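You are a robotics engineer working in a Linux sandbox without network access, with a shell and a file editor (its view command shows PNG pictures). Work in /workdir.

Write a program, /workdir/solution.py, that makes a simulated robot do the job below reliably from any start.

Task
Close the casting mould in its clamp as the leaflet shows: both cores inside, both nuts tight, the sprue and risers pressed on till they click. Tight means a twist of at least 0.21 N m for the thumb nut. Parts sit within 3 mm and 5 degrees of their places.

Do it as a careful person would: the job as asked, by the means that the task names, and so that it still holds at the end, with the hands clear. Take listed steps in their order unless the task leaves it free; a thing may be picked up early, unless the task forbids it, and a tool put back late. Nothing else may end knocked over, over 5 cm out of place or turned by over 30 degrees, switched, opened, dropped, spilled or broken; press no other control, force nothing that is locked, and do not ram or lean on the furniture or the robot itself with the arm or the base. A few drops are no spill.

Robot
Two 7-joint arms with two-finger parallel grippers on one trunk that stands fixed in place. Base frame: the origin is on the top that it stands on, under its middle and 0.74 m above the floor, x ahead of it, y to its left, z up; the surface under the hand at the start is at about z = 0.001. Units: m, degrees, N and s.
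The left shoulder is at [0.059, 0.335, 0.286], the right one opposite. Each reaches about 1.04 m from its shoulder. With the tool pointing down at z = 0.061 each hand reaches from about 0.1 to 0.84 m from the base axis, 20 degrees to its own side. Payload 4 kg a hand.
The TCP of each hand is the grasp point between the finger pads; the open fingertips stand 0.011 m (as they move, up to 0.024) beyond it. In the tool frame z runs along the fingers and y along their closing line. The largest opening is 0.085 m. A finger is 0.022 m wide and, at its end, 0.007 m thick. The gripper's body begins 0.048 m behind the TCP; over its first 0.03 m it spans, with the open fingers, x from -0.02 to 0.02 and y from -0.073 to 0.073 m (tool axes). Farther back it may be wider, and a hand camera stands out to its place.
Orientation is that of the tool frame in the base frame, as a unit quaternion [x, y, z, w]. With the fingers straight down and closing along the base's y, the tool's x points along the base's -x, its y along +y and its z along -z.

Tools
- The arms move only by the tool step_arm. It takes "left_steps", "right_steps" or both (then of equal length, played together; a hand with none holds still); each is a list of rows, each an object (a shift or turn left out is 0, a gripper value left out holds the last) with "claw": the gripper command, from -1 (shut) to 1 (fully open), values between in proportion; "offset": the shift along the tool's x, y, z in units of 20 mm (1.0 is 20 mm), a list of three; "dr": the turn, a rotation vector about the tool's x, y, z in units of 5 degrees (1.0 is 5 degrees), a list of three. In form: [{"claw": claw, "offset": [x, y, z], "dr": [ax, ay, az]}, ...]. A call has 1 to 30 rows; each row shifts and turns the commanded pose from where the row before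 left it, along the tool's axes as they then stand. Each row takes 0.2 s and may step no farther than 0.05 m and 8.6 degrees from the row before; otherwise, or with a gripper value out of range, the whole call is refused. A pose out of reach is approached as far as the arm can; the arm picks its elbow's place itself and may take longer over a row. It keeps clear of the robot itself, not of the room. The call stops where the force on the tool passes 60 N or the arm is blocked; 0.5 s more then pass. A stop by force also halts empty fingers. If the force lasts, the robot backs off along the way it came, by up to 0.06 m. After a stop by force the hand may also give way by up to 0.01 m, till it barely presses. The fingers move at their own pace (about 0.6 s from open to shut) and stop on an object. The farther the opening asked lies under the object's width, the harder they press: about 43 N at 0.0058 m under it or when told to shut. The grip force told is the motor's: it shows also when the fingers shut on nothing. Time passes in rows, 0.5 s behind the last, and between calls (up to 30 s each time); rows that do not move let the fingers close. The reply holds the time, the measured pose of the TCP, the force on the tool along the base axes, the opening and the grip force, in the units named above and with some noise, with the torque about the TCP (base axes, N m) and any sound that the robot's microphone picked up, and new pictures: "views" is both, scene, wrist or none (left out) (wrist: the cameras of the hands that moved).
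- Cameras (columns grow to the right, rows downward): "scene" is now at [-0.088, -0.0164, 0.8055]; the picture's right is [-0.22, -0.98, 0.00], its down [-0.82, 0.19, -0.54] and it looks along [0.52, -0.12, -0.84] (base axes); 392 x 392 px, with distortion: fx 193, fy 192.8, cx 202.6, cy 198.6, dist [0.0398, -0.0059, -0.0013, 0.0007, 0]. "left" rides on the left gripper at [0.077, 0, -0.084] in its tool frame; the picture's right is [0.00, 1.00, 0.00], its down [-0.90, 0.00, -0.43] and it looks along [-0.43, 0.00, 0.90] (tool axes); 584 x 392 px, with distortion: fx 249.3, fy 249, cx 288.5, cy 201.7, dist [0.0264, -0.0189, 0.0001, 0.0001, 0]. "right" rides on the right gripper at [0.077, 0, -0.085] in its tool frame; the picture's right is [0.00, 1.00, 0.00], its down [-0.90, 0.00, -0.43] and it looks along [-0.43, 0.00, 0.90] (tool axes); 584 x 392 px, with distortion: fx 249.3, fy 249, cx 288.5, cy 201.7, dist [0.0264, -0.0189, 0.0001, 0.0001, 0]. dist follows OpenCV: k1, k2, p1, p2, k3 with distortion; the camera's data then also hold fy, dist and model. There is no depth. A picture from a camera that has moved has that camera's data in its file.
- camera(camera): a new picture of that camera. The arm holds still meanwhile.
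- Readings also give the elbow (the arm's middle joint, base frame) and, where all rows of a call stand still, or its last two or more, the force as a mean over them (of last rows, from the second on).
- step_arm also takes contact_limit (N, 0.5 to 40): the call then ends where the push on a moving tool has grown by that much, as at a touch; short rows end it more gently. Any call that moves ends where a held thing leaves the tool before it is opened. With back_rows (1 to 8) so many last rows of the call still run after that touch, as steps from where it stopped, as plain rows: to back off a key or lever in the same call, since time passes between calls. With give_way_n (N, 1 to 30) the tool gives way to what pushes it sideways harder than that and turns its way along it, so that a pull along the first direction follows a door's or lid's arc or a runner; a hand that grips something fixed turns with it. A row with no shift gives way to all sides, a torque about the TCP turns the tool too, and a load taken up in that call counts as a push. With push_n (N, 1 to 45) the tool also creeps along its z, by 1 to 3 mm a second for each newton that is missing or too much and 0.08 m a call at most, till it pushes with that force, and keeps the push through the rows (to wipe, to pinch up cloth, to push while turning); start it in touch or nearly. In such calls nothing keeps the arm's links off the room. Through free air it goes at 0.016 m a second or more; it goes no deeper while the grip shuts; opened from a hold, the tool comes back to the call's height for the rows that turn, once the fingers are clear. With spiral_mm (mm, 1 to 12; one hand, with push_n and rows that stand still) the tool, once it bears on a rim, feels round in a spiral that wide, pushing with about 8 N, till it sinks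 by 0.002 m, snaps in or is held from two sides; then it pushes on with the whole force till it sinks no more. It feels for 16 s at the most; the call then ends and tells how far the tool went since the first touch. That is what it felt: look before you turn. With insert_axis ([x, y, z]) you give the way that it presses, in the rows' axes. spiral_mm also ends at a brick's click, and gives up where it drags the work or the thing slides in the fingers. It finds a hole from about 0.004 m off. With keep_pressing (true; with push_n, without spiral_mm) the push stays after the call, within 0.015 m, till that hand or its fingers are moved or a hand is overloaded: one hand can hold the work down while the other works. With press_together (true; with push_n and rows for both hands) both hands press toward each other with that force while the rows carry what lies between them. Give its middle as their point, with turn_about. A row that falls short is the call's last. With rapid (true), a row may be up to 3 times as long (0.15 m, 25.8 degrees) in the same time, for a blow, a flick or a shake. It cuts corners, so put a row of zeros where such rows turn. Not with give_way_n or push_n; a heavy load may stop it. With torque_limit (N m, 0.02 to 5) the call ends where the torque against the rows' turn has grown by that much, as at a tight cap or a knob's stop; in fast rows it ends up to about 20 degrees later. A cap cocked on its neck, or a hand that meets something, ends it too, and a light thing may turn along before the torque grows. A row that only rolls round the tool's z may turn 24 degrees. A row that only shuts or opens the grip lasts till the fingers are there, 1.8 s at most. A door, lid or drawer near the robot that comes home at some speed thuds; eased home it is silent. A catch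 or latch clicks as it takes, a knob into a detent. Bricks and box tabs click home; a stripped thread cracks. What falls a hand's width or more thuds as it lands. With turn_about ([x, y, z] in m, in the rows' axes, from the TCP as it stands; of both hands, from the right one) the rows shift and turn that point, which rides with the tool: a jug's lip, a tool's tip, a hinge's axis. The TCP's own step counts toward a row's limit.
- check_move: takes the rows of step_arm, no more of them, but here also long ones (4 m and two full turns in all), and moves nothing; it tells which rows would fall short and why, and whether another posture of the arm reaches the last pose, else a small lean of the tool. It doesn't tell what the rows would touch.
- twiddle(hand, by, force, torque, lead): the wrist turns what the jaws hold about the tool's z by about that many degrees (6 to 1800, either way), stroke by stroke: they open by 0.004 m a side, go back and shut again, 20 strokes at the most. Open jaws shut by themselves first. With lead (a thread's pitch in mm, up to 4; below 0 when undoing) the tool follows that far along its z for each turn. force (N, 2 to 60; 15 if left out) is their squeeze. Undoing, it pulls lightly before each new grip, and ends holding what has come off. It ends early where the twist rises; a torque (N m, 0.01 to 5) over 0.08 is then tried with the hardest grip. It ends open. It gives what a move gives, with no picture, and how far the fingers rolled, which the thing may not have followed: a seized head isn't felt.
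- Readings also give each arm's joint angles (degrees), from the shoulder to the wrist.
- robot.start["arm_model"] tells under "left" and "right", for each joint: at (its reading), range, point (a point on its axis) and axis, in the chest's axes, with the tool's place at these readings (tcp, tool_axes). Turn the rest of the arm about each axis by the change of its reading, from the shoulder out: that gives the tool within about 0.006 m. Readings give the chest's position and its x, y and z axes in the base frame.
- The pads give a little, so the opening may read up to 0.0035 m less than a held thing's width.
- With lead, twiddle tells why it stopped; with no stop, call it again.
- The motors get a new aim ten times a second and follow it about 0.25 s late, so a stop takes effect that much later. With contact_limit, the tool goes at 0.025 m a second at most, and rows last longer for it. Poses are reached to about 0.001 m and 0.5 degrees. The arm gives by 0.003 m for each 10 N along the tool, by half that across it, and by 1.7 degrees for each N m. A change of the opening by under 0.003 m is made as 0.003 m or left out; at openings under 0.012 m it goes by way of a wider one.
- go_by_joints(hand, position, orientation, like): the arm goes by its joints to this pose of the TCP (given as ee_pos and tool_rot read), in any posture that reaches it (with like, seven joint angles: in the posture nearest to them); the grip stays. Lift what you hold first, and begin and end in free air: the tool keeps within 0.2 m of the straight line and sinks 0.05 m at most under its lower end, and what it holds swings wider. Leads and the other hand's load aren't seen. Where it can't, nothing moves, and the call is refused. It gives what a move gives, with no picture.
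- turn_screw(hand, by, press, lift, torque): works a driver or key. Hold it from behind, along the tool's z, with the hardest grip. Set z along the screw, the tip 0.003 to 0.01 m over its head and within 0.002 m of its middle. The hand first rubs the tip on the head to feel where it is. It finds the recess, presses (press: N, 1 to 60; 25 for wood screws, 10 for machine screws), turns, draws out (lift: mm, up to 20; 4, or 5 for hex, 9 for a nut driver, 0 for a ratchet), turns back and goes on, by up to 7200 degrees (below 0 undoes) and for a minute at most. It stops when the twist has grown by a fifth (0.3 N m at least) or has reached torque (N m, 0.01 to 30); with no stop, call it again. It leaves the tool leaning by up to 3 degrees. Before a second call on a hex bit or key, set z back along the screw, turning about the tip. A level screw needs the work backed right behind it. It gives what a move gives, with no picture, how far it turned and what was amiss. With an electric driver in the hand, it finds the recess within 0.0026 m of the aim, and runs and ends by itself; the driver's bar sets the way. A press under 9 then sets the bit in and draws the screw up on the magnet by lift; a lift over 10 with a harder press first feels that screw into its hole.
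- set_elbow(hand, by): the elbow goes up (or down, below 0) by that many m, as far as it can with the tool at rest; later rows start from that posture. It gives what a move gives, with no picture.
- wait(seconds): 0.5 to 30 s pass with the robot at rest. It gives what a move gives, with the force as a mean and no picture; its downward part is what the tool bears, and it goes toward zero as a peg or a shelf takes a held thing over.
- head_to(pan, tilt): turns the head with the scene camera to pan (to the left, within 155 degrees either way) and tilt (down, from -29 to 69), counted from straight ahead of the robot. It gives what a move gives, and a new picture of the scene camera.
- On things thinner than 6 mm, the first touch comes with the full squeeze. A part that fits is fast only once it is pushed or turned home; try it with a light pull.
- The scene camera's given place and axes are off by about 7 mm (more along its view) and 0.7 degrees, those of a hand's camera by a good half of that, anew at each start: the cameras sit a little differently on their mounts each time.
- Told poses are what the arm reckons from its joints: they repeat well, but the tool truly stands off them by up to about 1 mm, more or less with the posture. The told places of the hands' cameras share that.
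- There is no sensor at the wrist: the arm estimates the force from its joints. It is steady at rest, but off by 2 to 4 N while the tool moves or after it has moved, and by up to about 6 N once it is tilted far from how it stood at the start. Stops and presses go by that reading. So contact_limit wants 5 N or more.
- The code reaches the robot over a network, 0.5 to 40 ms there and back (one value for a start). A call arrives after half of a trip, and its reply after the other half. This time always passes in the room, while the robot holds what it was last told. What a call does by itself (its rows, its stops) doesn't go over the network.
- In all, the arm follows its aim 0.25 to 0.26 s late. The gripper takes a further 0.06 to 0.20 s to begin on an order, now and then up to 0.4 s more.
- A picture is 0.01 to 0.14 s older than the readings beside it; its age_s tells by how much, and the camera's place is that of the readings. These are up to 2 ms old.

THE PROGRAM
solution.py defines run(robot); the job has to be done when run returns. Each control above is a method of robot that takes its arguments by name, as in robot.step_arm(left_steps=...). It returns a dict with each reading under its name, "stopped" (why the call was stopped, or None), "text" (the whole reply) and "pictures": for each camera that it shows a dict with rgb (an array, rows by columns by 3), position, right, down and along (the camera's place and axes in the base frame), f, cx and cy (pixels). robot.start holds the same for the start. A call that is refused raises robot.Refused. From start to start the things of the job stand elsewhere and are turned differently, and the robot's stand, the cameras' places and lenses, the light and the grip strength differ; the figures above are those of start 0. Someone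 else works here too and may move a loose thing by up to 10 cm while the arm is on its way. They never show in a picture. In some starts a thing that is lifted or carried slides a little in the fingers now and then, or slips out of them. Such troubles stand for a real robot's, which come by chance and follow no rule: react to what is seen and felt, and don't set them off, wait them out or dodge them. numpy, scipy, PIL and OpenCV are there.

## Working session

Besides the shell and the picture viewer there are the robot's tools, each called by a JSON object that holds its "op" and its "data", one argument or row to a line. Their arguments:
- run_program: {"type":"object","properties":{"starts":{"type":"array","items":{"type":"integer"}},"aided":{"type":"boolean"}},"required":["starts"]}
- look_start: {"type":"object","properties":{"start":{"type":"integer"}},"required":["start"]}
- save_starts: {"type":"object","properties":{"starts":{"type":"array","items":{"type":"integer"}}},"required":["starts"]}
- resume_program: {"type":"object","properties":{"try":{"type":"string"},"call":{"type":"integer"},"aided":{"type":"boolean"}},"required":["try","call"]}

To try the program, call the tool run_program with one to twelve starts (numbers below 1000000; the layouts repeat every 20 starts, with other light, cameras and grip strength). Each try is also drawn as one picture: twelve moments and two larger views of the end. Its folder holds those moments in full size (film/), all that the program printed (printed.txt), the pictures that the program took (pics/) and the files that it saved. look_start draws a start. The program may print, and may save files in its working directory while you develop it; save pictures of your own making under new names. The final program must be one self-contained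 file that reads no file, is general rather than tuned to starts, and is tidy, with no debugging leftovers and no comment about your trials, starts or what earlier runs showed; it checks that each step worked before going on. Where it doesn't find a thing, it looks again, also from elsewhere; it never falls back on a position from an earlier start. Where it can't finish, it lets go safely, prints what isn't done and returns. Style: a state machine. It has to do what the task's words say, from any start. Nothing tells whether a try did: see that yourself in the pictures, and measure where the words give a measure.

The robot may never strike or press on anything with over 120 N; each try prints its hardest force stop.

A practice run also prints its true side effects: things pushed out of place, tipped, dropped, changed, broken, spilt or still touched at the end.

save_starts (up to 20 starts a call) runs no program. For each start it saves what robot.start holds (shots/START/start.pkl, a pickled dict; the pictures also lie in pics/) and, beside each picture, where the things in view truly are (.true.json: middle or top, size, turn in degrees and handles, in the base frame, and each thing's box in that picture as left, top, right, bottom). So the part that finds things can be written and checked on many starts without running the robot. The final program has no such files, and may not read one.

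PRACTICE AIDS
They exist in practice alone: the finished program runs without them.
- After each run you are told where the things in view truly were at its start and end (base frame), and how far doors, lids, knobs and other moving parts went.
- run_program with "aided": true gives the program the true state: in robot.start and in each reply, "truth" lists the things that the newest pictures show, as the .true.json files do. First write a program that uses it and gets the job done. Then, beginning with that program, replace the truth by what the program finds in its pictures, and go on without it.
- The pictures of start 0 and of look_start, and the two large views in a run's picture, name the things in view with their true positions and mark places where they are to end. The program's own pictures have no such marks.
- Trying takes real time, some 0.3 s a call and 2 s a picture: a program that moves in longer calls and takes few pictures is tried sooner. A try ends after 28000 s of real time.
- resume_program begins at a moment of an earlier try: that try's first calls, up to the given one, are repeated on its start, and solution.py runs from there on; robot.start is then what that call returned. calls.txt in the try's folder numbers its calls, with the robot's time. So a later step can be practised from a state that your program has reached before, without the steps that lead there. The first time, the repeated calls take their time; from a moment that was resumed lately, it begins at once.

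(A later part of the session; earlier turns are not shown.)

```bash
cd /workdir; cat dev/s40_terrain.py dev/s50_arm.py dev/s60_plan.py
```

```text
# ---------------------------------------------------------------- room to move

class Terrain:
    """How high things stand on the table, in cells of a millimetre."""

    ORIGIN, SIZE = np.array([-0.1, -0.7]), np.array([850, 1400])

    def __init__(self, shapes):
        self.maps = {0: np.full(self.SIZE, TABLE, np.float32)}
        hulls = [apply(pose, hull) for shape, pose in shapes for hull in shape.hulls]
        for hull in sorted(hulls, key=lambda points: points[:, 2].max()):
            corners = np.round((hull[:, :2] - self.ORIGIN) / MM)[:, ::-1].astype(np.int32)
            cv2.fillConvexPoly(self.maps[0], cv2.convexHull(corners), float(hull[:, 2].max()))

    def cells(self, points):
        return tuple(np.round((points[:, :2] - self.ORIGIN) / MM).astype(int).clip(0, self.SIZE - 1).T)

    def heights(self, points, margin=0):
        """The height of all that lies within margin mm beside each point."""
        if margin not in self.maps:
            disc = cv2.getStructuringElement(cv2.MORPH_ELLIPSE, (2 * margin + 1,) * 2)
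            self.maps[margin] = cv2.dilate(self.maps[0], disc)
        return self.maps[margin][self.cells(points)]

    def headroom(self, points, margin):
        return float((points[:, 2] - self.heights(points, margin)).min())

    def space(self, points):
        """How far each point is from anything that stands on the table."""
        bare = (self.maps[0] < TABLE + MM).astype(np.uint8)
        return cv2.distanceTransform(bare, cv2.DIST_L2, 5)[self.cells(points)] * MM

    def tightness(self, tool, opening):
        """A cost for the lack of room round the hand; infinite if it would touch."""
        hand, points = apply(tool, HAND.skin), apply(tool, fingers(opening).skin)
        if self.headroom(hand, 4) < 4 * MM or self.headroom(points, 1) < 0.4 * MM:
            return np.inf
        return 60 * (self.headroom(hand, 8) < 8 * MM) + next(
            cost for margin, cost in ((8, 0), (4, 15), (2, 50), (1, 150)) if self.headroom(points, margin) >= 0.4 * MM)


def block(x0, x1, y0, y1, height):
    """A box on the table, in m."""
    outline = rectangle(x1 - x0, y1 - y0, (x0 + x1) / 2, (y0 + y1) / 2) / MM
    return Shape(1000).solid(outline, 0, height / MM, edges="")


# ---------------------------------------------------------------- arms

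class Trouble(Exception):
    """A step did not go as planned."""


def tool_pose(position, yaw, tilt=0.0):
    """The tool pointing down, its camera toward the robot at yaw 0; tilt raises the camera's side."""
    return frame(position, yaw, tilt) @ DOWN


def tool_yaw(pose):
    return heading(pose, 1) - 90


class Arm:
    """One arm with its gripper and camera."""

    WRIST = np.array([0, 0, -0.31])

    def __init__(self, robot, readings, name):
        self.robot, self.readings, self.name = robot, readings, name
        self.side = 1 if name == "left" else -1
        self.shoulder = np.array(readings["chest position"]) + readings["arm_model"][name]["point"][1]
        self.rest = self.above(self.shoulder + [0.25, 0.22 * self.side, 0.08])
        self.mount = None          # the camera's pose in the tool frame
        self.gains = np.ones(3)    # its white balance
        self.offset = np.zeros(3)  # makes this arm's readings agree with the other's
        self.clicked = False       # whether a click was heard since this was last cleared

    def read(self, what):
        return self.readings[f"{self.name}_{what}"]

    @property
    def pose(self):
        out = np.eye(4)
        out[:3, :3] = Rotation.from_quat(self.read("tool_rot")).as_matrix()
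        out[:3, 3] = self.read("ee_pos") + self.offset
        return out

    def call(self, method, **arguments):
        reply = getattr(self.robot, method)(**arguments)
        self.readings.update(reply)
        self.clicked |= any(sound in str(reply.get("heard")) for sound in ("snap", "click"))
        return reply

    def look(self, mat=None):
        """Take a picture; given a place on the mat, set the white balance by it."""
        shot = self.call("camera", camera=self.name)["pictures"][self.name], self.pose, self.read("opening")
        if mat is not None:
            self.gains = white_balance(View(*shot, self.mount), mat)
        view = View(*shot, self.mount, self.gains)
        self.mount = view.mount
        return view

    def polar(self, pose):
        """The wrist's level distance and bearing from the shoulder, and the twist.

        The twist is the tool's yaw counted from where its camera faces the shoulder,
        which the last joint cannot pass.
        """
        x, y, _ = apply(pose, self.WRIST) - self.shoulder
        bearing = np.degrees(np.arctan2(y, x))
        return np.array([np.hypot(x, y), bearing, (tool_yaw(pose) - bearing) % 360])

    def above(self, position, twist=180):
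        """The tool pointing down at a position with the given twist."""
        return tool_pose(position, self.polar(tool_pose(position, 0))[1] + twist)

    def strain(self, pose):
        """How awkward a pose is for this arm; infinite if it is not to be tried."""
        radius, bearing, twist = self.polar(pose)
        span = np.linalg.norm(apply(pose, self.WRIST) - self.shoulder)
        freedom = 150 - 2 * (180 - lean(pose))
        if radius < 0.26 or span > 0.71 or abs(twist - 180) > freedom or abs(bearing) > 90:
            return np.inf
        crossing = max(0, -self.side * bearing - 55)
        return 20 * ((twist - 180) / freedom) ** 2 + 30 * ((radius - 0.46) / 0.22) ** 4 + 1.5 * crossing

    def detour(self, start, goal):
        """A cost for how far the wrist has to turn."""
        return abs(self.polar(goal)[2] - self.polar(start)[2]) / 12

    def line(self, start, goal, step=0.035):
        """Poses from start to goal: the wrist swings round the shoulder and turns the way it can."""
        first, last = self.polar(start), self.polar(goal)
        a, b = frame(yaw=-first[1:].sum()) @ start, frame(yaw=-last[1:].sum()) @ goal
        tilt, change = turn_between(a, b), last - first
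        length = np.linalg.norm(goal[:3, 3] - start[:3, 3]) * 1.15
        count = int(max(length / step, (abs(change[1:].sum()) + np.linalg.norm(tilt)) / 8, abs(change[1]) / 4)) + 1
        poses = []
        for share in np.arange(1, count + 1) / count:
            radius, bearing, twist = first + share * change
            pose = frame(yaw=bearing + twist) @ a @ nudge(np.r_[0, 0, 0, tilt * share])
            pose[:3, 3] = self.shoulder + apply(frame(yaw=bearing), [radius, 0, 0]) - pose[:3, :3] @ self.WRIST
            pose[2, 3] = start[2, 3] + share * (goal[2, 3] - start[2, 3])
            poses.append(pose)
        return poses

    def rows(self, poses):
        """The rows that lead from the first pose through the others."""
        return [{"offset": (apply(inv(a), b[:3, 3]) / 0.02).tolist(), "dr": (turn_between(a, b) / 5).tolist()}
                for a, b in zip(poses, poses[1:])]

    def path(self, goals):
        """Poses from the present one through the goals, pausing at each so that no corner is cut."""
        poses = [self.pose]
        for goal in goals:
            if np.abs(goal - poses[-1]).max() > 1e-4:
                poses += self.line(poses[-1], goal) + [goal]
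        return poses

    def can_move(self, goals):
        poses = self.path(goals)
        coarse = poses[:-1:max(3, len(poses) // 28 + 1)] + poses[-1:]
        reply = self.robot.check_move(**{f"{self.name}_steps": self.rows(coarse)})
        return "fall short" not in reply["text"]

    def play(self, rows, **options):
        for first in range(0, len(rows), 30):
            reply = self.call("step_arm", **{f"{self.name}_steps": rows[first:first + 30]}, **options)
            if reply["stopped"]:
                break
        return reply

    def move(self, goals, tolerance=0.006):
        reply = self.play(self.rows(self.path(goals)) or [{}])
        points = [[0, 0, 0], [0.1, 0, -0.06]]
        short = np.linalg.norm(apply(self.pose, points) - apply(goals[-1], points), axis=1).max()
        if reply["stopped"] or short > tolerance:
            raise Trouble(f"the {self.name} arm fell short of its goal ({reply['stopped']})")

    def lift(self, height, step=0.015, **options):
        """Go straight up, or down if the height is below zero."""
        count = int(abs(height) / step) + 1
        row = {"offset": (self.pose[2, :3] * height / count / 0.02).tolist()}
        return self.play([row] * count + [{}], **options)

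    def settle(self, goal, point=(0, 0, 0), tolerance=0.25 * MM, tries=4):
        """Bring a point of the tool to its goal; tiny steps only take effect as part of a hop."""
        for _ in range(tries):
            pose = self.pose
            error, turn = apply(goal, point) - apply(pose, point), turn_between(pose, goal)
            if np.linalg.norm(error[:2]) < tolerance and abs(error[2]) < 0.8 * MM and np.linalg.norm(turn) < 0.45:
                return
            aim = goal
            if np.linalg.norm(error) < 1.2 * MM and np.linalg.norm(turn) < 0.7:
                aim = pose @ nudge(0.7 * np.r_[apply(inv(pose), goal[:3, 3]), turn])
            hop = UP * 3 * MM
            poses = [pose, shifted(pose, hop), *self.line(shifted(pose, hop), shifted(aim, hop), 0.01)]
            self.play(self.rows(poses + [shifted(aim, hop / 2), aim]))

    def grip(self, opening):
        """Drive the jaws to an opening; 0 shuts them with the full squeeze."""
        self.play([{"claw": float(np.clip(opening / 0.0425 - 1, -1, 1))}])

    def go_home(self):
        """Go to the resting place in the posture that all other moves begin from."""
        if self.pose[2, 3] < self.rest[2, 3] - 0.02:
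            self.lift(self.rest[2, 3] - self.pose[2, 3], 0.035)
        self.call("go_by_joints", hand=self.name, position=self.rest[:3, 3].tolist(),
                  orientation=Rotation.from_matrix(self.rest[:3, :3]).as_quat().tolist(),
                  like=[41, 5, 0, 100, 0, 75, 0])


# ---------------------------------------------------------------- planning

@dataclass
class Move:
    """One way to take a thing and put it somewhere."""
    grasp: np.ndarray       # the tool in the part's frame
    width: float            # of the part between the jaws
    cost: float = 0
    opening: float = 0      # of the jaws before they close
    arm: Arm = None
    goal: np.ndarray = None
    into_seat: bool = False


def asides(part):
    """How far a grasp may lie off the part's middle, each with its cost."""
    near, far = (16 * MM, 28 * MM) if part.period == 180 else (3 * MM, 6 * MM)
    return [(0, 0), (near, 20), (-near, 20), (far, 50), (-far, 50)]


def axial_grasps(part):
    """Grasps along an upright part's axis; they cost more when off centre or shallow."""
    top = UP * (part.tips + fingertip(part.width))
    return [Move(tool_pose(top + UP * higher, turn) @ frame([aside, 0, 0]), part.width, cost + 13 * higher / MM)
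            for turn in np.arange(0, 360, part.period or 15) for aside, cost in asides(part)
            for higher in (0, 3.5 * MM)]


def any_grasps(thing):
    """Grasps from above or aslant, across the thing, end to end or corner to corner, however it rests."""
    part, skin, grasps = thing.part, apply(thing.pose, thing.part.shape.skin), []
    waist, low, high = apply(thing.pose, UP * 0.63 * part.height), skin[:, 2].min(), skin[:, 2].max()
    turns = np.arange(0, 360, 15 if thing.lying else 90 if part.period >= 90 else 30)
    for turn, tilt, roll in product(turns, (0, 20, -20, 35, -35), (0, 15, -15)):
        lengthwise, skew = thing.lying and turn % 180 == 0, thing.lying and turn % 90 != 0
        if roll and (part.period or not lengthwise):
            continue
        sunk = np.sin(np.radians(np.abs([tilt, roll]))) @ [11 * MM, part.width / 2 + 8 * MM]
        ends = [(10 * MM, 80), (-10 * MM, 80)] if lengthwise else []
        for higher, (aside, cost) in product((0, 5 * MM, 10 * MM), asides(part) + ends):
            height = max(low + 1.8 * MM + sunk, high - 20 * MM) + higher
            tool = frame([*waist[:2], height], tool_yaw(thing.pose) + turn, tilt, roll) @ DOWN @ frame([aside, 0, 0])
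            x, y, z = apply(inv(tool), skin).T
            within, deep = (np.abs(x) < 11 * MM) & (z < 2 * MM), z < -4 * MM
            if not (within & deep).any() or np.ptp(y[within & deep]) < 0.8 * part.width or np.ptp(y[within]) > 0.081:
                continue
            width = np.ptp(y[within])
            if skew and (max(abs(x[y.argmax()]), abs(x[y.argmin()])) > 9 * MM
                         or abs(x[y.argmax()] - x[y.argmin()]) > 0.27 * width):
                continue
            tool = tool @ frame([0, y[within].min() + width / 2, -fingertip(width)])
            cost += 2 * abs(tilt) + 4 * abs(roll) + 4 * higher / MM + 25 * (width > part.width + 2 * MM) + 50 * skew
            grasps.append(Move(inv(thing.pose) @ tool, width, cost))
    return grasps


def leaning_grasp(thing, tilt):
    """A grasp, leaning toward the end that is to come up, for turning the thing by a right angle."""
    yaw = tool_yaw(thing.pose)
    ahead = frame(yaw=yaw)[:3, 0]
    reach = thing.corners @ ahead
    tips = thing.middle + ahead * (reach.min() + max(0.55 * np.ptp(reach), 11 * MM) - thing.middle @ ahead)
    tips[2] = thing.corners[:, 2].min() + 2.2 * MM + 11 * MM * np.sin(np.radians(tilt))
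    tool = tool_pose(tips, yaw, tilt) @ frame([0, 0, -fingertip(thing.part.width)])
    return Move(inv(thing.pose) @ tool, thing.part.width, 2 * abs(tilt - 45))


def cheapest(moves, surcharge, count):
    """So many of the moves, once a surcharge that is slow to work out has been added to their costs."""
    kept = []
    for move in sorted(moves, key=lambda move: move.cost):
        if move.cost == np.inf or len(kept) == count and move.cost > kept[-1].cost:
            break
        move.cost += surcharge(move)
        if move.cost < np.inf:
            kept = sorted(kept + [move], key=lambda move: move.cost)[:count]
    return kept


class Bench:
    """What is known of the table: the mat, the parts that are built up and the loose ones."""

    def __init__(self, arms, clamp, edges):
        self.arms = arms
        self.centre = Bench.square(clamp)
        self.near, self.far, self.right, self.left = self.edges = edges
        self.built = [Thing(CLAMP, clamp)]
        self.loose = []
        self.update()

    @staticmethod
    def square(clamp):
        """A frame at the clamp whose x points away from the robot."""
        return frame(clamp[:3, 3], wrap(heading(clamp), 90))

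    def update(self, but=None):
        """Map the room that the hands have, leaving out the thing that is to be taken."""
        leaflet = [block(self.far + 0.005 * k, self.far + 0.2, -1, 1, 0.01 * (k + 1)) for k in range(27)]
        other_kits = [block(self.near, self.far, self.left + 0.02, 1, 0.08),
                      block(self.near, self.far, -1, self.right - 0.02, 0.08)]
        column = Shape(1000).solid(circle(110), 0, 300, edges="")
        here = bodies(self.built + self.loose, but) + [(shape, self.centre) for shape in leaflet]
        beside = [(shape, self.centre) for shape in other_kits]
        robot = [(column, frame(foot * [1, 1, 0])) for foot in (0 * UP, *(arm.shoulder for arm in self.arms))]
        self.known, self.wary, self.passed_over = Terrain(here + robot), Terrain(here + beside + robot), Terrain(here + beside)

    def beyond_mat(self, points):
        """How far the points go over the mat's sides, toward the other kits."""
        y = apply(inv(self.centre), np.atleast_2d(points))[:, 1]
        return max(0.0, y.max() - self.left, self.right - y.min())

    def places(self, points):
        """The points raised onto the flat parts that are built up there."""
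        flat = Shape()
        flat.hulls = [apply(thing.pose, hull) for thing in self.built for hull in thing.part.shape.hulls
                      if np.ptp(hull[:, 0]) > 0.05]
        return np.c_[points[:, :2], Terrain([(flat, np.eye(4))]).heights(points)]

    def unlikely(self, thing):
        """How much less a sighting counts for lying off the mat, on the mould or within it."""
        skin = apply(thing.pose, thing.part.shape.skin)
        within = np.any([shape.holds(apply(inv(pose), skin)) for shape, pose in bodies(self.built)], axis=0)
        return 4 * self.beyond_mat(thing.middle) + 0.25 * thing.aloft + 2 * within.mean()

    def confirm(self, view, seen):
        """Sightings, in a close view, of the part that was seen there; one that agrees with that counts for more."""
        places, covers = self.places(grid(-0.03, 0.03, -0.03, 0.03, 2 * MM) + seen.middle), bodies(self.built)
        found = [thing for part in ((NUT, SPRUE) if seen.part in (NUT, SPRUE) else (seen.part,))
                 for thing in search([view], part, places, covers)]
        same = refine([view], seen, (3, 0.7, 0.3, 8), covers, (8, 4, 2, 1.5))
        found = distinct(found + [replace(same, score=1.1 * same.score)])
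        return [thing for thing in found if thing.part is seen.part and thing.score - self.unlikely(thing) > 0.35]

    def locate(self, views, part, place):
        """All sightings, in several views, of a stray part near the place; a tilted one counts for less."""
        covers = bodies(self.built + self.loose)
        found = search(views, part, self.places(grid(-REACH, REACH, -REACH, REACH, CELL) + [*place[:2], 0]), covers)
        return found + [replace(thing, score=thing.score - 0.08) for thing in search_anyhow(views, part, place, covers)]

    def area(self, margin, step):
        """Points on the mat and so far round it, but not on the leaflet."""
        points = grid(self.near - margin, min(self.far, self.far + margin), self.right - margin, self.left + margin, step)
        return apply(self.centre, points * [1, 1, 0])

    def raised(self, pose, opening, load=None):
        """The pose, lifted as far as it takes to keep the hand and its load well clear."""
        points = np.vstack([fingers(opening).skin, HAND.skin] + ([] if load is None else [load]))
        return shifted(pose, UP * max(0, 0.012 - self.passed_over.headroom(apply(pose, points), 10)))

    def route(self, arm, start, goal, opening, load=None):
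        """The lowest clear way from start to goal: up, across and down."""
        level = 0.0
        for pose in [start, *arm.line(start, goal, 0.012)]:
            height = self.raised(pose, opening, load)[2, 3]
            level = max(level, height if height > pose[2, 3] else 0)
        return [shifted(pose, UP * max(0, level - pose[2, 3])) for pose in (start, goal)] + [goal]

    def vantages(self, arm, thing, twist):
        """Poses for a close look at the thing: best where nothing hides it and near the twist."""
        def cost(pose):
            eye = (pose @ arm.mount)[:3, 3]
            hidden = [shape.hides(apply(inv(at), thing.corners), apply(inv(at), eye))
                      for shape, at in bodies(self.built + self.loose, thing)]
            return (arm.strain(pose) + abs(wrap(arm.polar(pose)[2] - twist)) / 3
                    + 200 * np.any(hidden, axis=0).mean() + 500 * pose[2, 3])

        poses = [arm.above(thing.middle + UP * 0.07, each) @ frame([-0.045, 0, 0]) for each in range(45, 316, 30)]
        return sorted((self.raised(pose, WIDE) for pose in poses), key=cost)

    def tightness(self, tool, opening):
        if lean(tool) < 160:
            return self.wary.tightness(tool, opening)
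        tips = apply(tool, np.vstack(fingers(opening).hulls[::2]))
        return self.known.tightness(tool, opening) + self.beyond_mat(tips) / MM

    def free_poses(self, thing, rest):
        """The thing resting that way on the roomiest spots of the mat, each with a cost for the way there."""
        spots = self.area(-0.03, 0.025)
        room = self.known.space(spots)
        spots = spots[room > min(0.03 + np.ptp(thing.part.shape.skin, axis=0).max() / 2, room.max() - 5 * MM)]
        turns = [frame(yaw=yaw) @ resting(thing.part, rest) for yaw in range(0, 360, 30)]
        return [(shifted(turn, spot), 100 * np.linalg.norm(spot - thing.middle)) for spot in spots for turn in turns]

    def handy_poses(self, thing, active):
        """Free poses in which the thing, resting as it does, is easy to take up for its next move."""
        rest = frame(pitch=min(thing.part.pitches, key=lambda pitch: abs(pitch - lean(thing.pose))))
        poses = self.free_poses(thing, rest)
        if thing.upright:
            return poses
        grasp = leaning_grasp(Thing(thing.part, poses[0][0]), 45).grasp
        rated = [(pose, cost + min(3 * arm.strain(pose @ grasp) + 30 * (arm is not active) for arm in self.arms))
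                 for pose, cost in poses]
        rated = [(pose, cost + self.wary.tightness(pose @ grasp, thing.part.width + 24 * MM))
                 for pose, cost in rated if cost < np.inf]
        return [(pose, cost) for pose, cost in rated if cost < np.inf]

    def best_moves(self, arm, thing, grasps, goals):
        """The few cheapest moves with room for the hand among the grasps and goals."""
        def at_thing(move):
            tight, move.opening = min((self.tightness(thing.pose @ move.grasp, opening) + extra, opening)
                                      for opening, extra in ((min(move.width + 14 * MM, WIDE), 0),
                                                             (min(move.width + 7 * MM, WIDE), 30)))
            return tight

        def at_goal(move):
            return self.tightness(move.goal @ move.grasp, min(move.width + 9 * MM, WIDE))

        def effort(start, goal):
            return arm.strain(goal) + arm.detour(start, goal)

        picks = [replace(pick, arm=arm, cost=pick.cost + effort(arm.pose, thing.pose @ pick.grasp)) for pick in grasps]
        picks = cheapest(picks, at_thing, 4000 // max(len(goals), 1) + 1)
        moves = [replace(pick, goal=goal, cost=pick.cost + cost + effort(thing.pose @ pick.grasp, goal @ pick.grasp))
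                 for pick in picks for goal, cost in goals]
        return cheapest(moves, at_goal, 5)

    def direct_moves(self, arm, thing, seat):
        """Moves that bring an upright thing into its seat, or turn another one by a right angle."""
        part = thing.part
        if thing.askew:
            return []
        if thing.upright:
            if thing.aloft:
                return []
            moves = self.best_moves(arm, thing, axial_grasps(part), [(seat @ turn, 0) for turn in part.symmetries])
            return [replace(move, into_seat=True) for move in moves]
        goals, moves = self.free_poses(thing, frame(pitch=0 if thing.lying else part.pitches[1])), []
        for turn in [np.eye(4)] if thing.lying else part.symmetries:
            same = Thing(part, thing.pose @ turn)
            found = self.best_moves(arm, same, [leaning_grasp(same, tilt) for tilt in (45, 35, 55)], goals)
            moves += [replace(move, grasp=turn @ move.grasp, goal=move.goal @ inv(turn)) for move in found]
        return moves

    def plan(self, thing, seat, active):
        """Yield moves for the thing, best first; after the easy direct ones, also moves to a handier place."""
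        def ranked(moves):
            return sorted(moves, key=lambda move: move.cost + 30 * (move.arm is not active))

        self.update(but=thing)
        moves = [] if seat is None else [move for arm in self.arms for move in self.direct_moves(arm, thing, seat)]
        yield from ranked(move for move in moves if move.cost <= 100)
        moves = [move for move in moves if move.cost > 100]
        for arm in self.arms:
            found = self.best_moves(arm, thing, any_grasps(thing), self.handy_poses(thing, arm))
            moves += [replace(move, cost=move.cost + 100) for move in found]
        yield from ranked(moves)

    def feasible(self, thing, move):
        """Whether the arm can go through the whole move from where it is."""
        arm, pick, load = move.arm, thing.pose @ move.grasp, apply(inv(move.grasp), thing.part.shape.skin)
        return arm.can_move(self.route(arm, arm.pose, pick, move.opening)
                            + self.route(arm, pick, move.goal @ move.grasp, move.width, load))
```

```bash
cd /workdir; sed -n 1,300p dev/s70_job.py
```

```text
# ---------------------------------------------------------------- the job

@dataclass
class Step:
    """A step of the leaflet. Lengths are in mm."""
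    part: Part
    base: int          # the earlier step whose part carries it; 0 is the clamp
    seat: tuple        # its foot in that part's frame
    entry: float       # how far over the seat it first meets something
    proud: float = 0   # how far over the seat it stops until it is screwed or pressed home
    clicks: bool = False

    def seat_on(self, base):
        return base.pose @ frame(np.array(self.seat) * MM)

    @property
    def rise(self):
        """How far over the seat it is when this step is done, in m."""
        return 0 if self.clicks else self.proud * MM


STEPS = [
    None,
    Step(LOWER, 0, (0, 0, 10), 6),
    Step(CORE, 1, (12, 0, 12), 6),
    Step(CORE, 1, (-12, 0, 12), 6),
    Step(UPPER, 1, (0, 0, 19.5), 12),
    Step(BAR, 0, (0, 0, 58), 23.3),
    Step(NUT, 0, (58, 0, 68), 13.3, 8),
    Step(NUT, 0, (-58, 0, 68), 13.3, 8),
    Step(SPRUE, 5, (0, 0, 10), 8, 1, True),
    Step(RISER, 5, (27, 0, 10), 7, 1, True),
    Step(RISER, 5, (-27, 0, 10), 7, 1, True),
]
PITCH = 1.25 * MM
TIGHT = (0.35, 0.5)  # N m at which a stroke stops, the more the firmer the grip; 0.21 is asked
MAX_TROUBLES = 12    # at one step
MAX_PLANS = 20       # at one step


class Job:
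    """The state machine. Each state is a method that returns the next state.

    prepare -> find_clamp -> calibrate -> next_step
    next_step -> survey, or run_down -> tighten -> next_step, or finish
    survey -> examine -> choose -> approach -> grasp -> carry
    carry -> set_down -> examine      (a part that first has to be moved or stood up)
    carry -> align -> insert -> release -> check or press -> accept -> next_step
    Any trouble leads to recover -> inspect, and too much of it at one step to give_up -> retire.
    """

    def __init__(self, robot):
        self.robot = robot
        readings = dict(robot.start)
        self.arms = [Arm(robot, readings, name) for name in ("left", "right")]
        self.bench = None
        self.target = None      # the loose thing being worked on
        self.move = None        # what is to be done with it
        self.views = []         # close views of it
        self.held = None        # its pose in the tool frame while it is held
        self.mishap = None      # where the last trouble was, until that place has been inspected
        self.doubted = []       # places where what the survey saw could not be found or taken
        self.calibrated = self.nuts_tight = False
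        self.troubles = self.plans = 0

    def run(self):
        state = self.prepare
        while state:
            try:
                state = state()
            except (Trouble, self.robot.Refused) as trouble:
                self.troubles += 1
                print(f"{state.__name__}: {trouble}")
                if state in (self.give_up, self.retire):
                    state = self.retire if state == self.give_up else None
                else:
                    state = self.recover if self.troubles < MAX_TROUBLES else self.give_up
        self.report()

    # ------------------------------------------------------------ helpers

    @property
    def step(self):
        return STEPS[len(self.bench.built)]

    @property
    def seat(self):
        return self.step.seat_on(self.bench.built[self.step.base])

    def step_done(self):
        self.bench.update()
        self.troubles, self.plans, self.doubted = 0, 0, []
        self.target = self.mishap = None
        return self.next_step

    def doubts(self, thing):
        return sum(np.linalg.norm(thing.middle - place) < 0.02 for place in self.doubted)

    def moves(self, thing):
        return self.bench.plan(thing, self.seat if thing.part is self.step.part else None, self.arm)

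    def travel(self, goal):
        load = None if self.held is None else apply(self.held, self.target.part.shape.skin)
        self.arm.move(self.bench.route(self.arm, self.arm.pose, goal, self.arm.read("opening"), load))

    def use(self, arm):
        """Work with this arm from now on; the other one waits out of its way."""
        if arm is not self.arm:
            self.travel(self.arm.rest)
            self.arm = arm

    def look_from(self, poses_for, first):
        """Take a picture from the first pose that an arm can reach; None if there is none."""
        self.bench.update()
        for arm in sorted(self.arms, key=lambda arm: arm is not first):
            for pose in [pose for pose in poses_for(arm) if arm.strain(pose) < np.inf][:4]:
                self.use(arm)
                way = self.bench.route(arm, arm.pose, pose, arm.read("opening"))
                if arm.can_move(way):
                    arm.move(way, tolerance=0.05)
                    arm.grip(WIDE)
                    return arm.look()
        return None

    def gripping(self):
        """Whether the jaws are pressing on something as wide as the part."""
        missing = self.move.width - self.arm.read("opening")
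        return -3.5 * MM < missing < 4.5 * MM and self.arm.read("finger_force") > 5

    def check_grip(self):
        if not self.gripping():
            raise Trouble(f"the {self.target.part.name} is not between the fingers")

    def squeezed(self):
        """The held part as it looks between the jaws."""
        part = self.target.part
        if part.soft and self.move.width < part.width + 2 * MM:
            return replace(part, shape=part.shape.narrowed(self.arm.read("opening") / part.width))
        return part

    def watch_held(self):
        """Look whether the part has slid in the fingers."""
        self.check_grip()
        view = self.arm.look()
        down = -unit(view.tool[2, :3] + (self.target.pose @ self.move.grasp)[2, :3])
        self.held = follow_slide(view, self.squeezed(), self.held, down, bodies(self.bench.built))
        return view

    def height_over_seat(self):
        return (self.arm.pose @ self.held)[2, 3] - self.seat[2, 3]

    def let_go(self):
        self.arm.grip(self.move.width + 9 * MM)
        self.held = None

    def put_back(self):
        """Carry the held part back to where it was taken, to take it afresh."""
        self.move = replace(self.move, goal=self.target.pose, into_seat=False)
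        return self.carry

    # ------------------------------------------------------------ states: getting one's bearings

    def prepare(self):
        for arm in self.arms:
            arm.grip(WIDE)
            arm.go_home()
        return self.find_clamp

    def find_clamp(self):
        """Look for the clamp and the mat round it; after each failure from another place."""
        x, y = [(0.33, 0), (0.33, 0), (0.3, 0.15), (0.3, -0.15), (0.4, 0.1), (0.4, -0.1)][self.troubles % 6]
        arm = self.arm = self.arms[self.troubles % 2]
        arm.move([tool_pose([x, y, 0.33], 180)])
        found = distinct(search([arm.look(mat=(x, y))], CLAMP, grid(x - 0.18, x + 0.18, y - 0.3, y + 0.3, 4 * MM)))
        if not found or found[0].score < 0.35 - 0.02 * self.troubles:
            raise Trouble("the clamp is not to be seen")
        clamp = frame([*found[0].pose[:2, 3], TABLE], heading(found[0].pose))
        arm.move([tool_pose(clamp[:3, 3] + [-0.02, 0, 0.32], 180)])
        edges = find_mat(arm.look(mat=clamp[:2, 3]), Bench.square(clamp))
        if edges is None:
            raise Trouble("the mat is not to be seen")
        self.bench = Bench(self.arms, clamp, edges)
        return self.calibrate

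    def calibrate(self):
        """Measure each hand's camera on the bare clamp, and the clamp with it."""
        clamp, first = self.bench.built[0].pose, self.arm
        for arm in sorted(self.arms, key=lambda arm: arm is not first):
            self.use(arm)
            views = []
            for twist, height in ((50, 0.15), (135, 0.12), (225, 0.15), (310, 0.12))[::-arm.side]:
                self.travel(arm.above(clamp[:3, 3] + UP * height, twist) @ frame([-0.02, 0, 0]))
                views.append(arm.look(mat=None if views or arm is first else clamp[:2, 3]))
            mount, seen, support = fit_mount(views, clamp)
            if support < 0.6:
                raise Trouble(f"the {arm.name} camera's pictures of the clamp do not agree")
            clamp = seen if arm is first else clamp
            arm.mount, arm.offset = mount, arm.offset + clamp[:3, 3] - seen[:3, 3]
        self.bench, self.calibrated = Bench(self.arms, clamp, self.bench.edges), True
        return self.step_done()

    def next_step(self):
        built = self.bench.built
        if not self.nuts_tight and sum(thing.part is NUT for thing in built) == 2:
            return self.run_down
        if len(built) == len(STEPS):
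            return self.finish
        return self.survey if self.mishap is None else self.inspect

    def survey(self):
        """Find the loose parts, looking from further places until the next one shows."""
        bench, wanted, found, self.target = self.bench, self.step.part, [], None
        needed = [step.part for step in STEPS[len(bench.built):]]
        vantages = [(-0.02, 0, 0.32, 180), (-0.04, 0.16, 0.22, 180), (-0.04, -0.16, 0.22, 180),
                    (0.03, 0.16, 0.22, 90), (0.03, -0.16, 0.22, 270), (-0.1, 0, 0.22, 180),
                    (0, 0.3, 0.25, 180), (0, -0.3, 0.25, 180)]
        for number, (x, y, z, yaw) in enumerate(vantages):
            poses = [tool_pose(apply(bench.centre, [x, y, z]), yaw + turn) for turn in (0, 30, -30)]
            view = self.look_from(lambda arm: poses,
                                  min(self.arms, key=lambda arm: arm.strain(poses[0]) + 40 * (arm is not self.arm)))
            if view is None:
                continue
            places = bench.places(bench.area(0.16 if number else 0.05, 3 * MM))
            for part in dict.fromkeys(needed):
                for thing in search([view], part, places, bodies(bench.built)):
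                    thing.score -= bench.unlikely(thing) + 0.12 * self.doubts(thing)
                    found.append(thing)
            found = distinct(found)
            bench.loose = [thing for thing in found if thing.score > 0.25]
            choices = [thing for thing in bench.loose if self.hemmed_in(thing)]
            choices += [thing for thing in found if thing.part is wanted and thing.score > 0.5 - 0.08 * number]
            if choices:
                self.target = choices[0]
                return self.examine
        raise Trouble(f"no {wanted.name} is to be seen")

    def hemmed_in(self, thing):
        """Whether a later part lies so near the clamp that it should be moved before the mould is in the way."""
        built = self.bench.built[:1]
        near = np.abs(apply(inv(built[0].pose), thing.middle)[:2]) < [0.13, 0.09]
        if thing.part is self.step.part or thing.score < 0.5 or self.doubts(thing) or not near.all():
            return False
        *earlier, last = STEPS[1:max(n for n in range(1, len(STEPS)) if STEPS[n].part is thing.part) + 1]
        for step in earlier:
            built.append(Thing(step.part, step.seat_on(built[step.base])))
        later = copy(self.bench)
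        later.built, later.loose = built, [thing]
        then = next((move.cost for move in later.plan(thing, last.seat_on(built[last.base]), self.arm)), np.inf)
        return then > 280 and any(move.cost < then - 40 for move in self.moves(thing))

    def examine(self):
        """Make sure of the thing from close by, from the side on which it is likely to be taken."""
        bench, seen = self.bench, self.target
        move = next(self.moves(seen), None)
        arm = move.arm if move else min(self.arms, key=lambda arm: arm.strain(arm.above(seen.middle)))
        twist = (arm.polar(seen.pose @ move.grasp)[2] if move else 180) + 100 * self.doubts(seen)
        view = self.look_from(lambda arm: bench.vantages(arm, seen, twist), arm)
        found = bench.confirm(view, seen) if view else []
        if not found:
            self.doubted.append(seen.middle)
            raise Trouble(f"no {seen.part.name} where one was expected")
        self.target, self.views = min(found, key=lambda thing: np.linalg.norm(thing.middle - seen.middle)), [view]
        bench.loose = [self.target] + [thing for thing in bench.loose if thing is not seen and self.borne_out(thing)]
        return self.choose

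    def inspect(self):
        """Look all round the place of a mishap: the part may be in its seat, on the mould or propped up."""
        bench, step, place = self.bench, self.step, self.mishap
        part = self.target.part if self.target else step.part
        bench.loose = [thing for thing in bench.loose if thing is not self.target and thing.score > 0.5]
        self.mishap, self.views, covers = None, [], bodies(bench.built + bench.loose)
        for twist in (70, 180, 290):
            view = self.look_from(lambda arm: [arm.above([*place[:2], 0.15], twist + turn) @ frame([-0.03, 0, 0])
                                               for turn in (0, 30, -30)], self.arm)
            self.views += [view] if view else []
        if len(self.views) < 2:
            return self.survey
        seated = Thing(step.part, shifted(self.seat, UP * step.rise))
        found = bench.locate(self.views, part, place) + [seen_at(self.views, seated, covers)] * (part is step.part)
        found = [thing for thing in found if thing.score > 0.3 and thing.support > 0.65 - 0.03 * self.troubles]
        if not found:
            return self.survey
        self.target = max(found, key=lambda thing: thing.score + 0.05 * sits(thing, seated) + 0.1 * thing.aloft)
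        if part is step.part and not step.clicks and sits(self.target, seated):
            return self.accept
        bench.loose.append(self.target)
        return self.choose

    def borne_out(self, thing):
        """Whether a sighting still stands after the close look at the target."""
        view, covers = self.views[0], bodies(self.bench.built + [self.target])
        if len(distinct([thing, self.target])) < 2:
            return False
        if thing.score > 0.5 or view.shows(thing.corners, covers).mean() < 0.5:
            return True
        return refine([view], thing, (3, 0.7, 0.3, 8), covers, (8, 4, 2, 1.5)).score > 0.15
```

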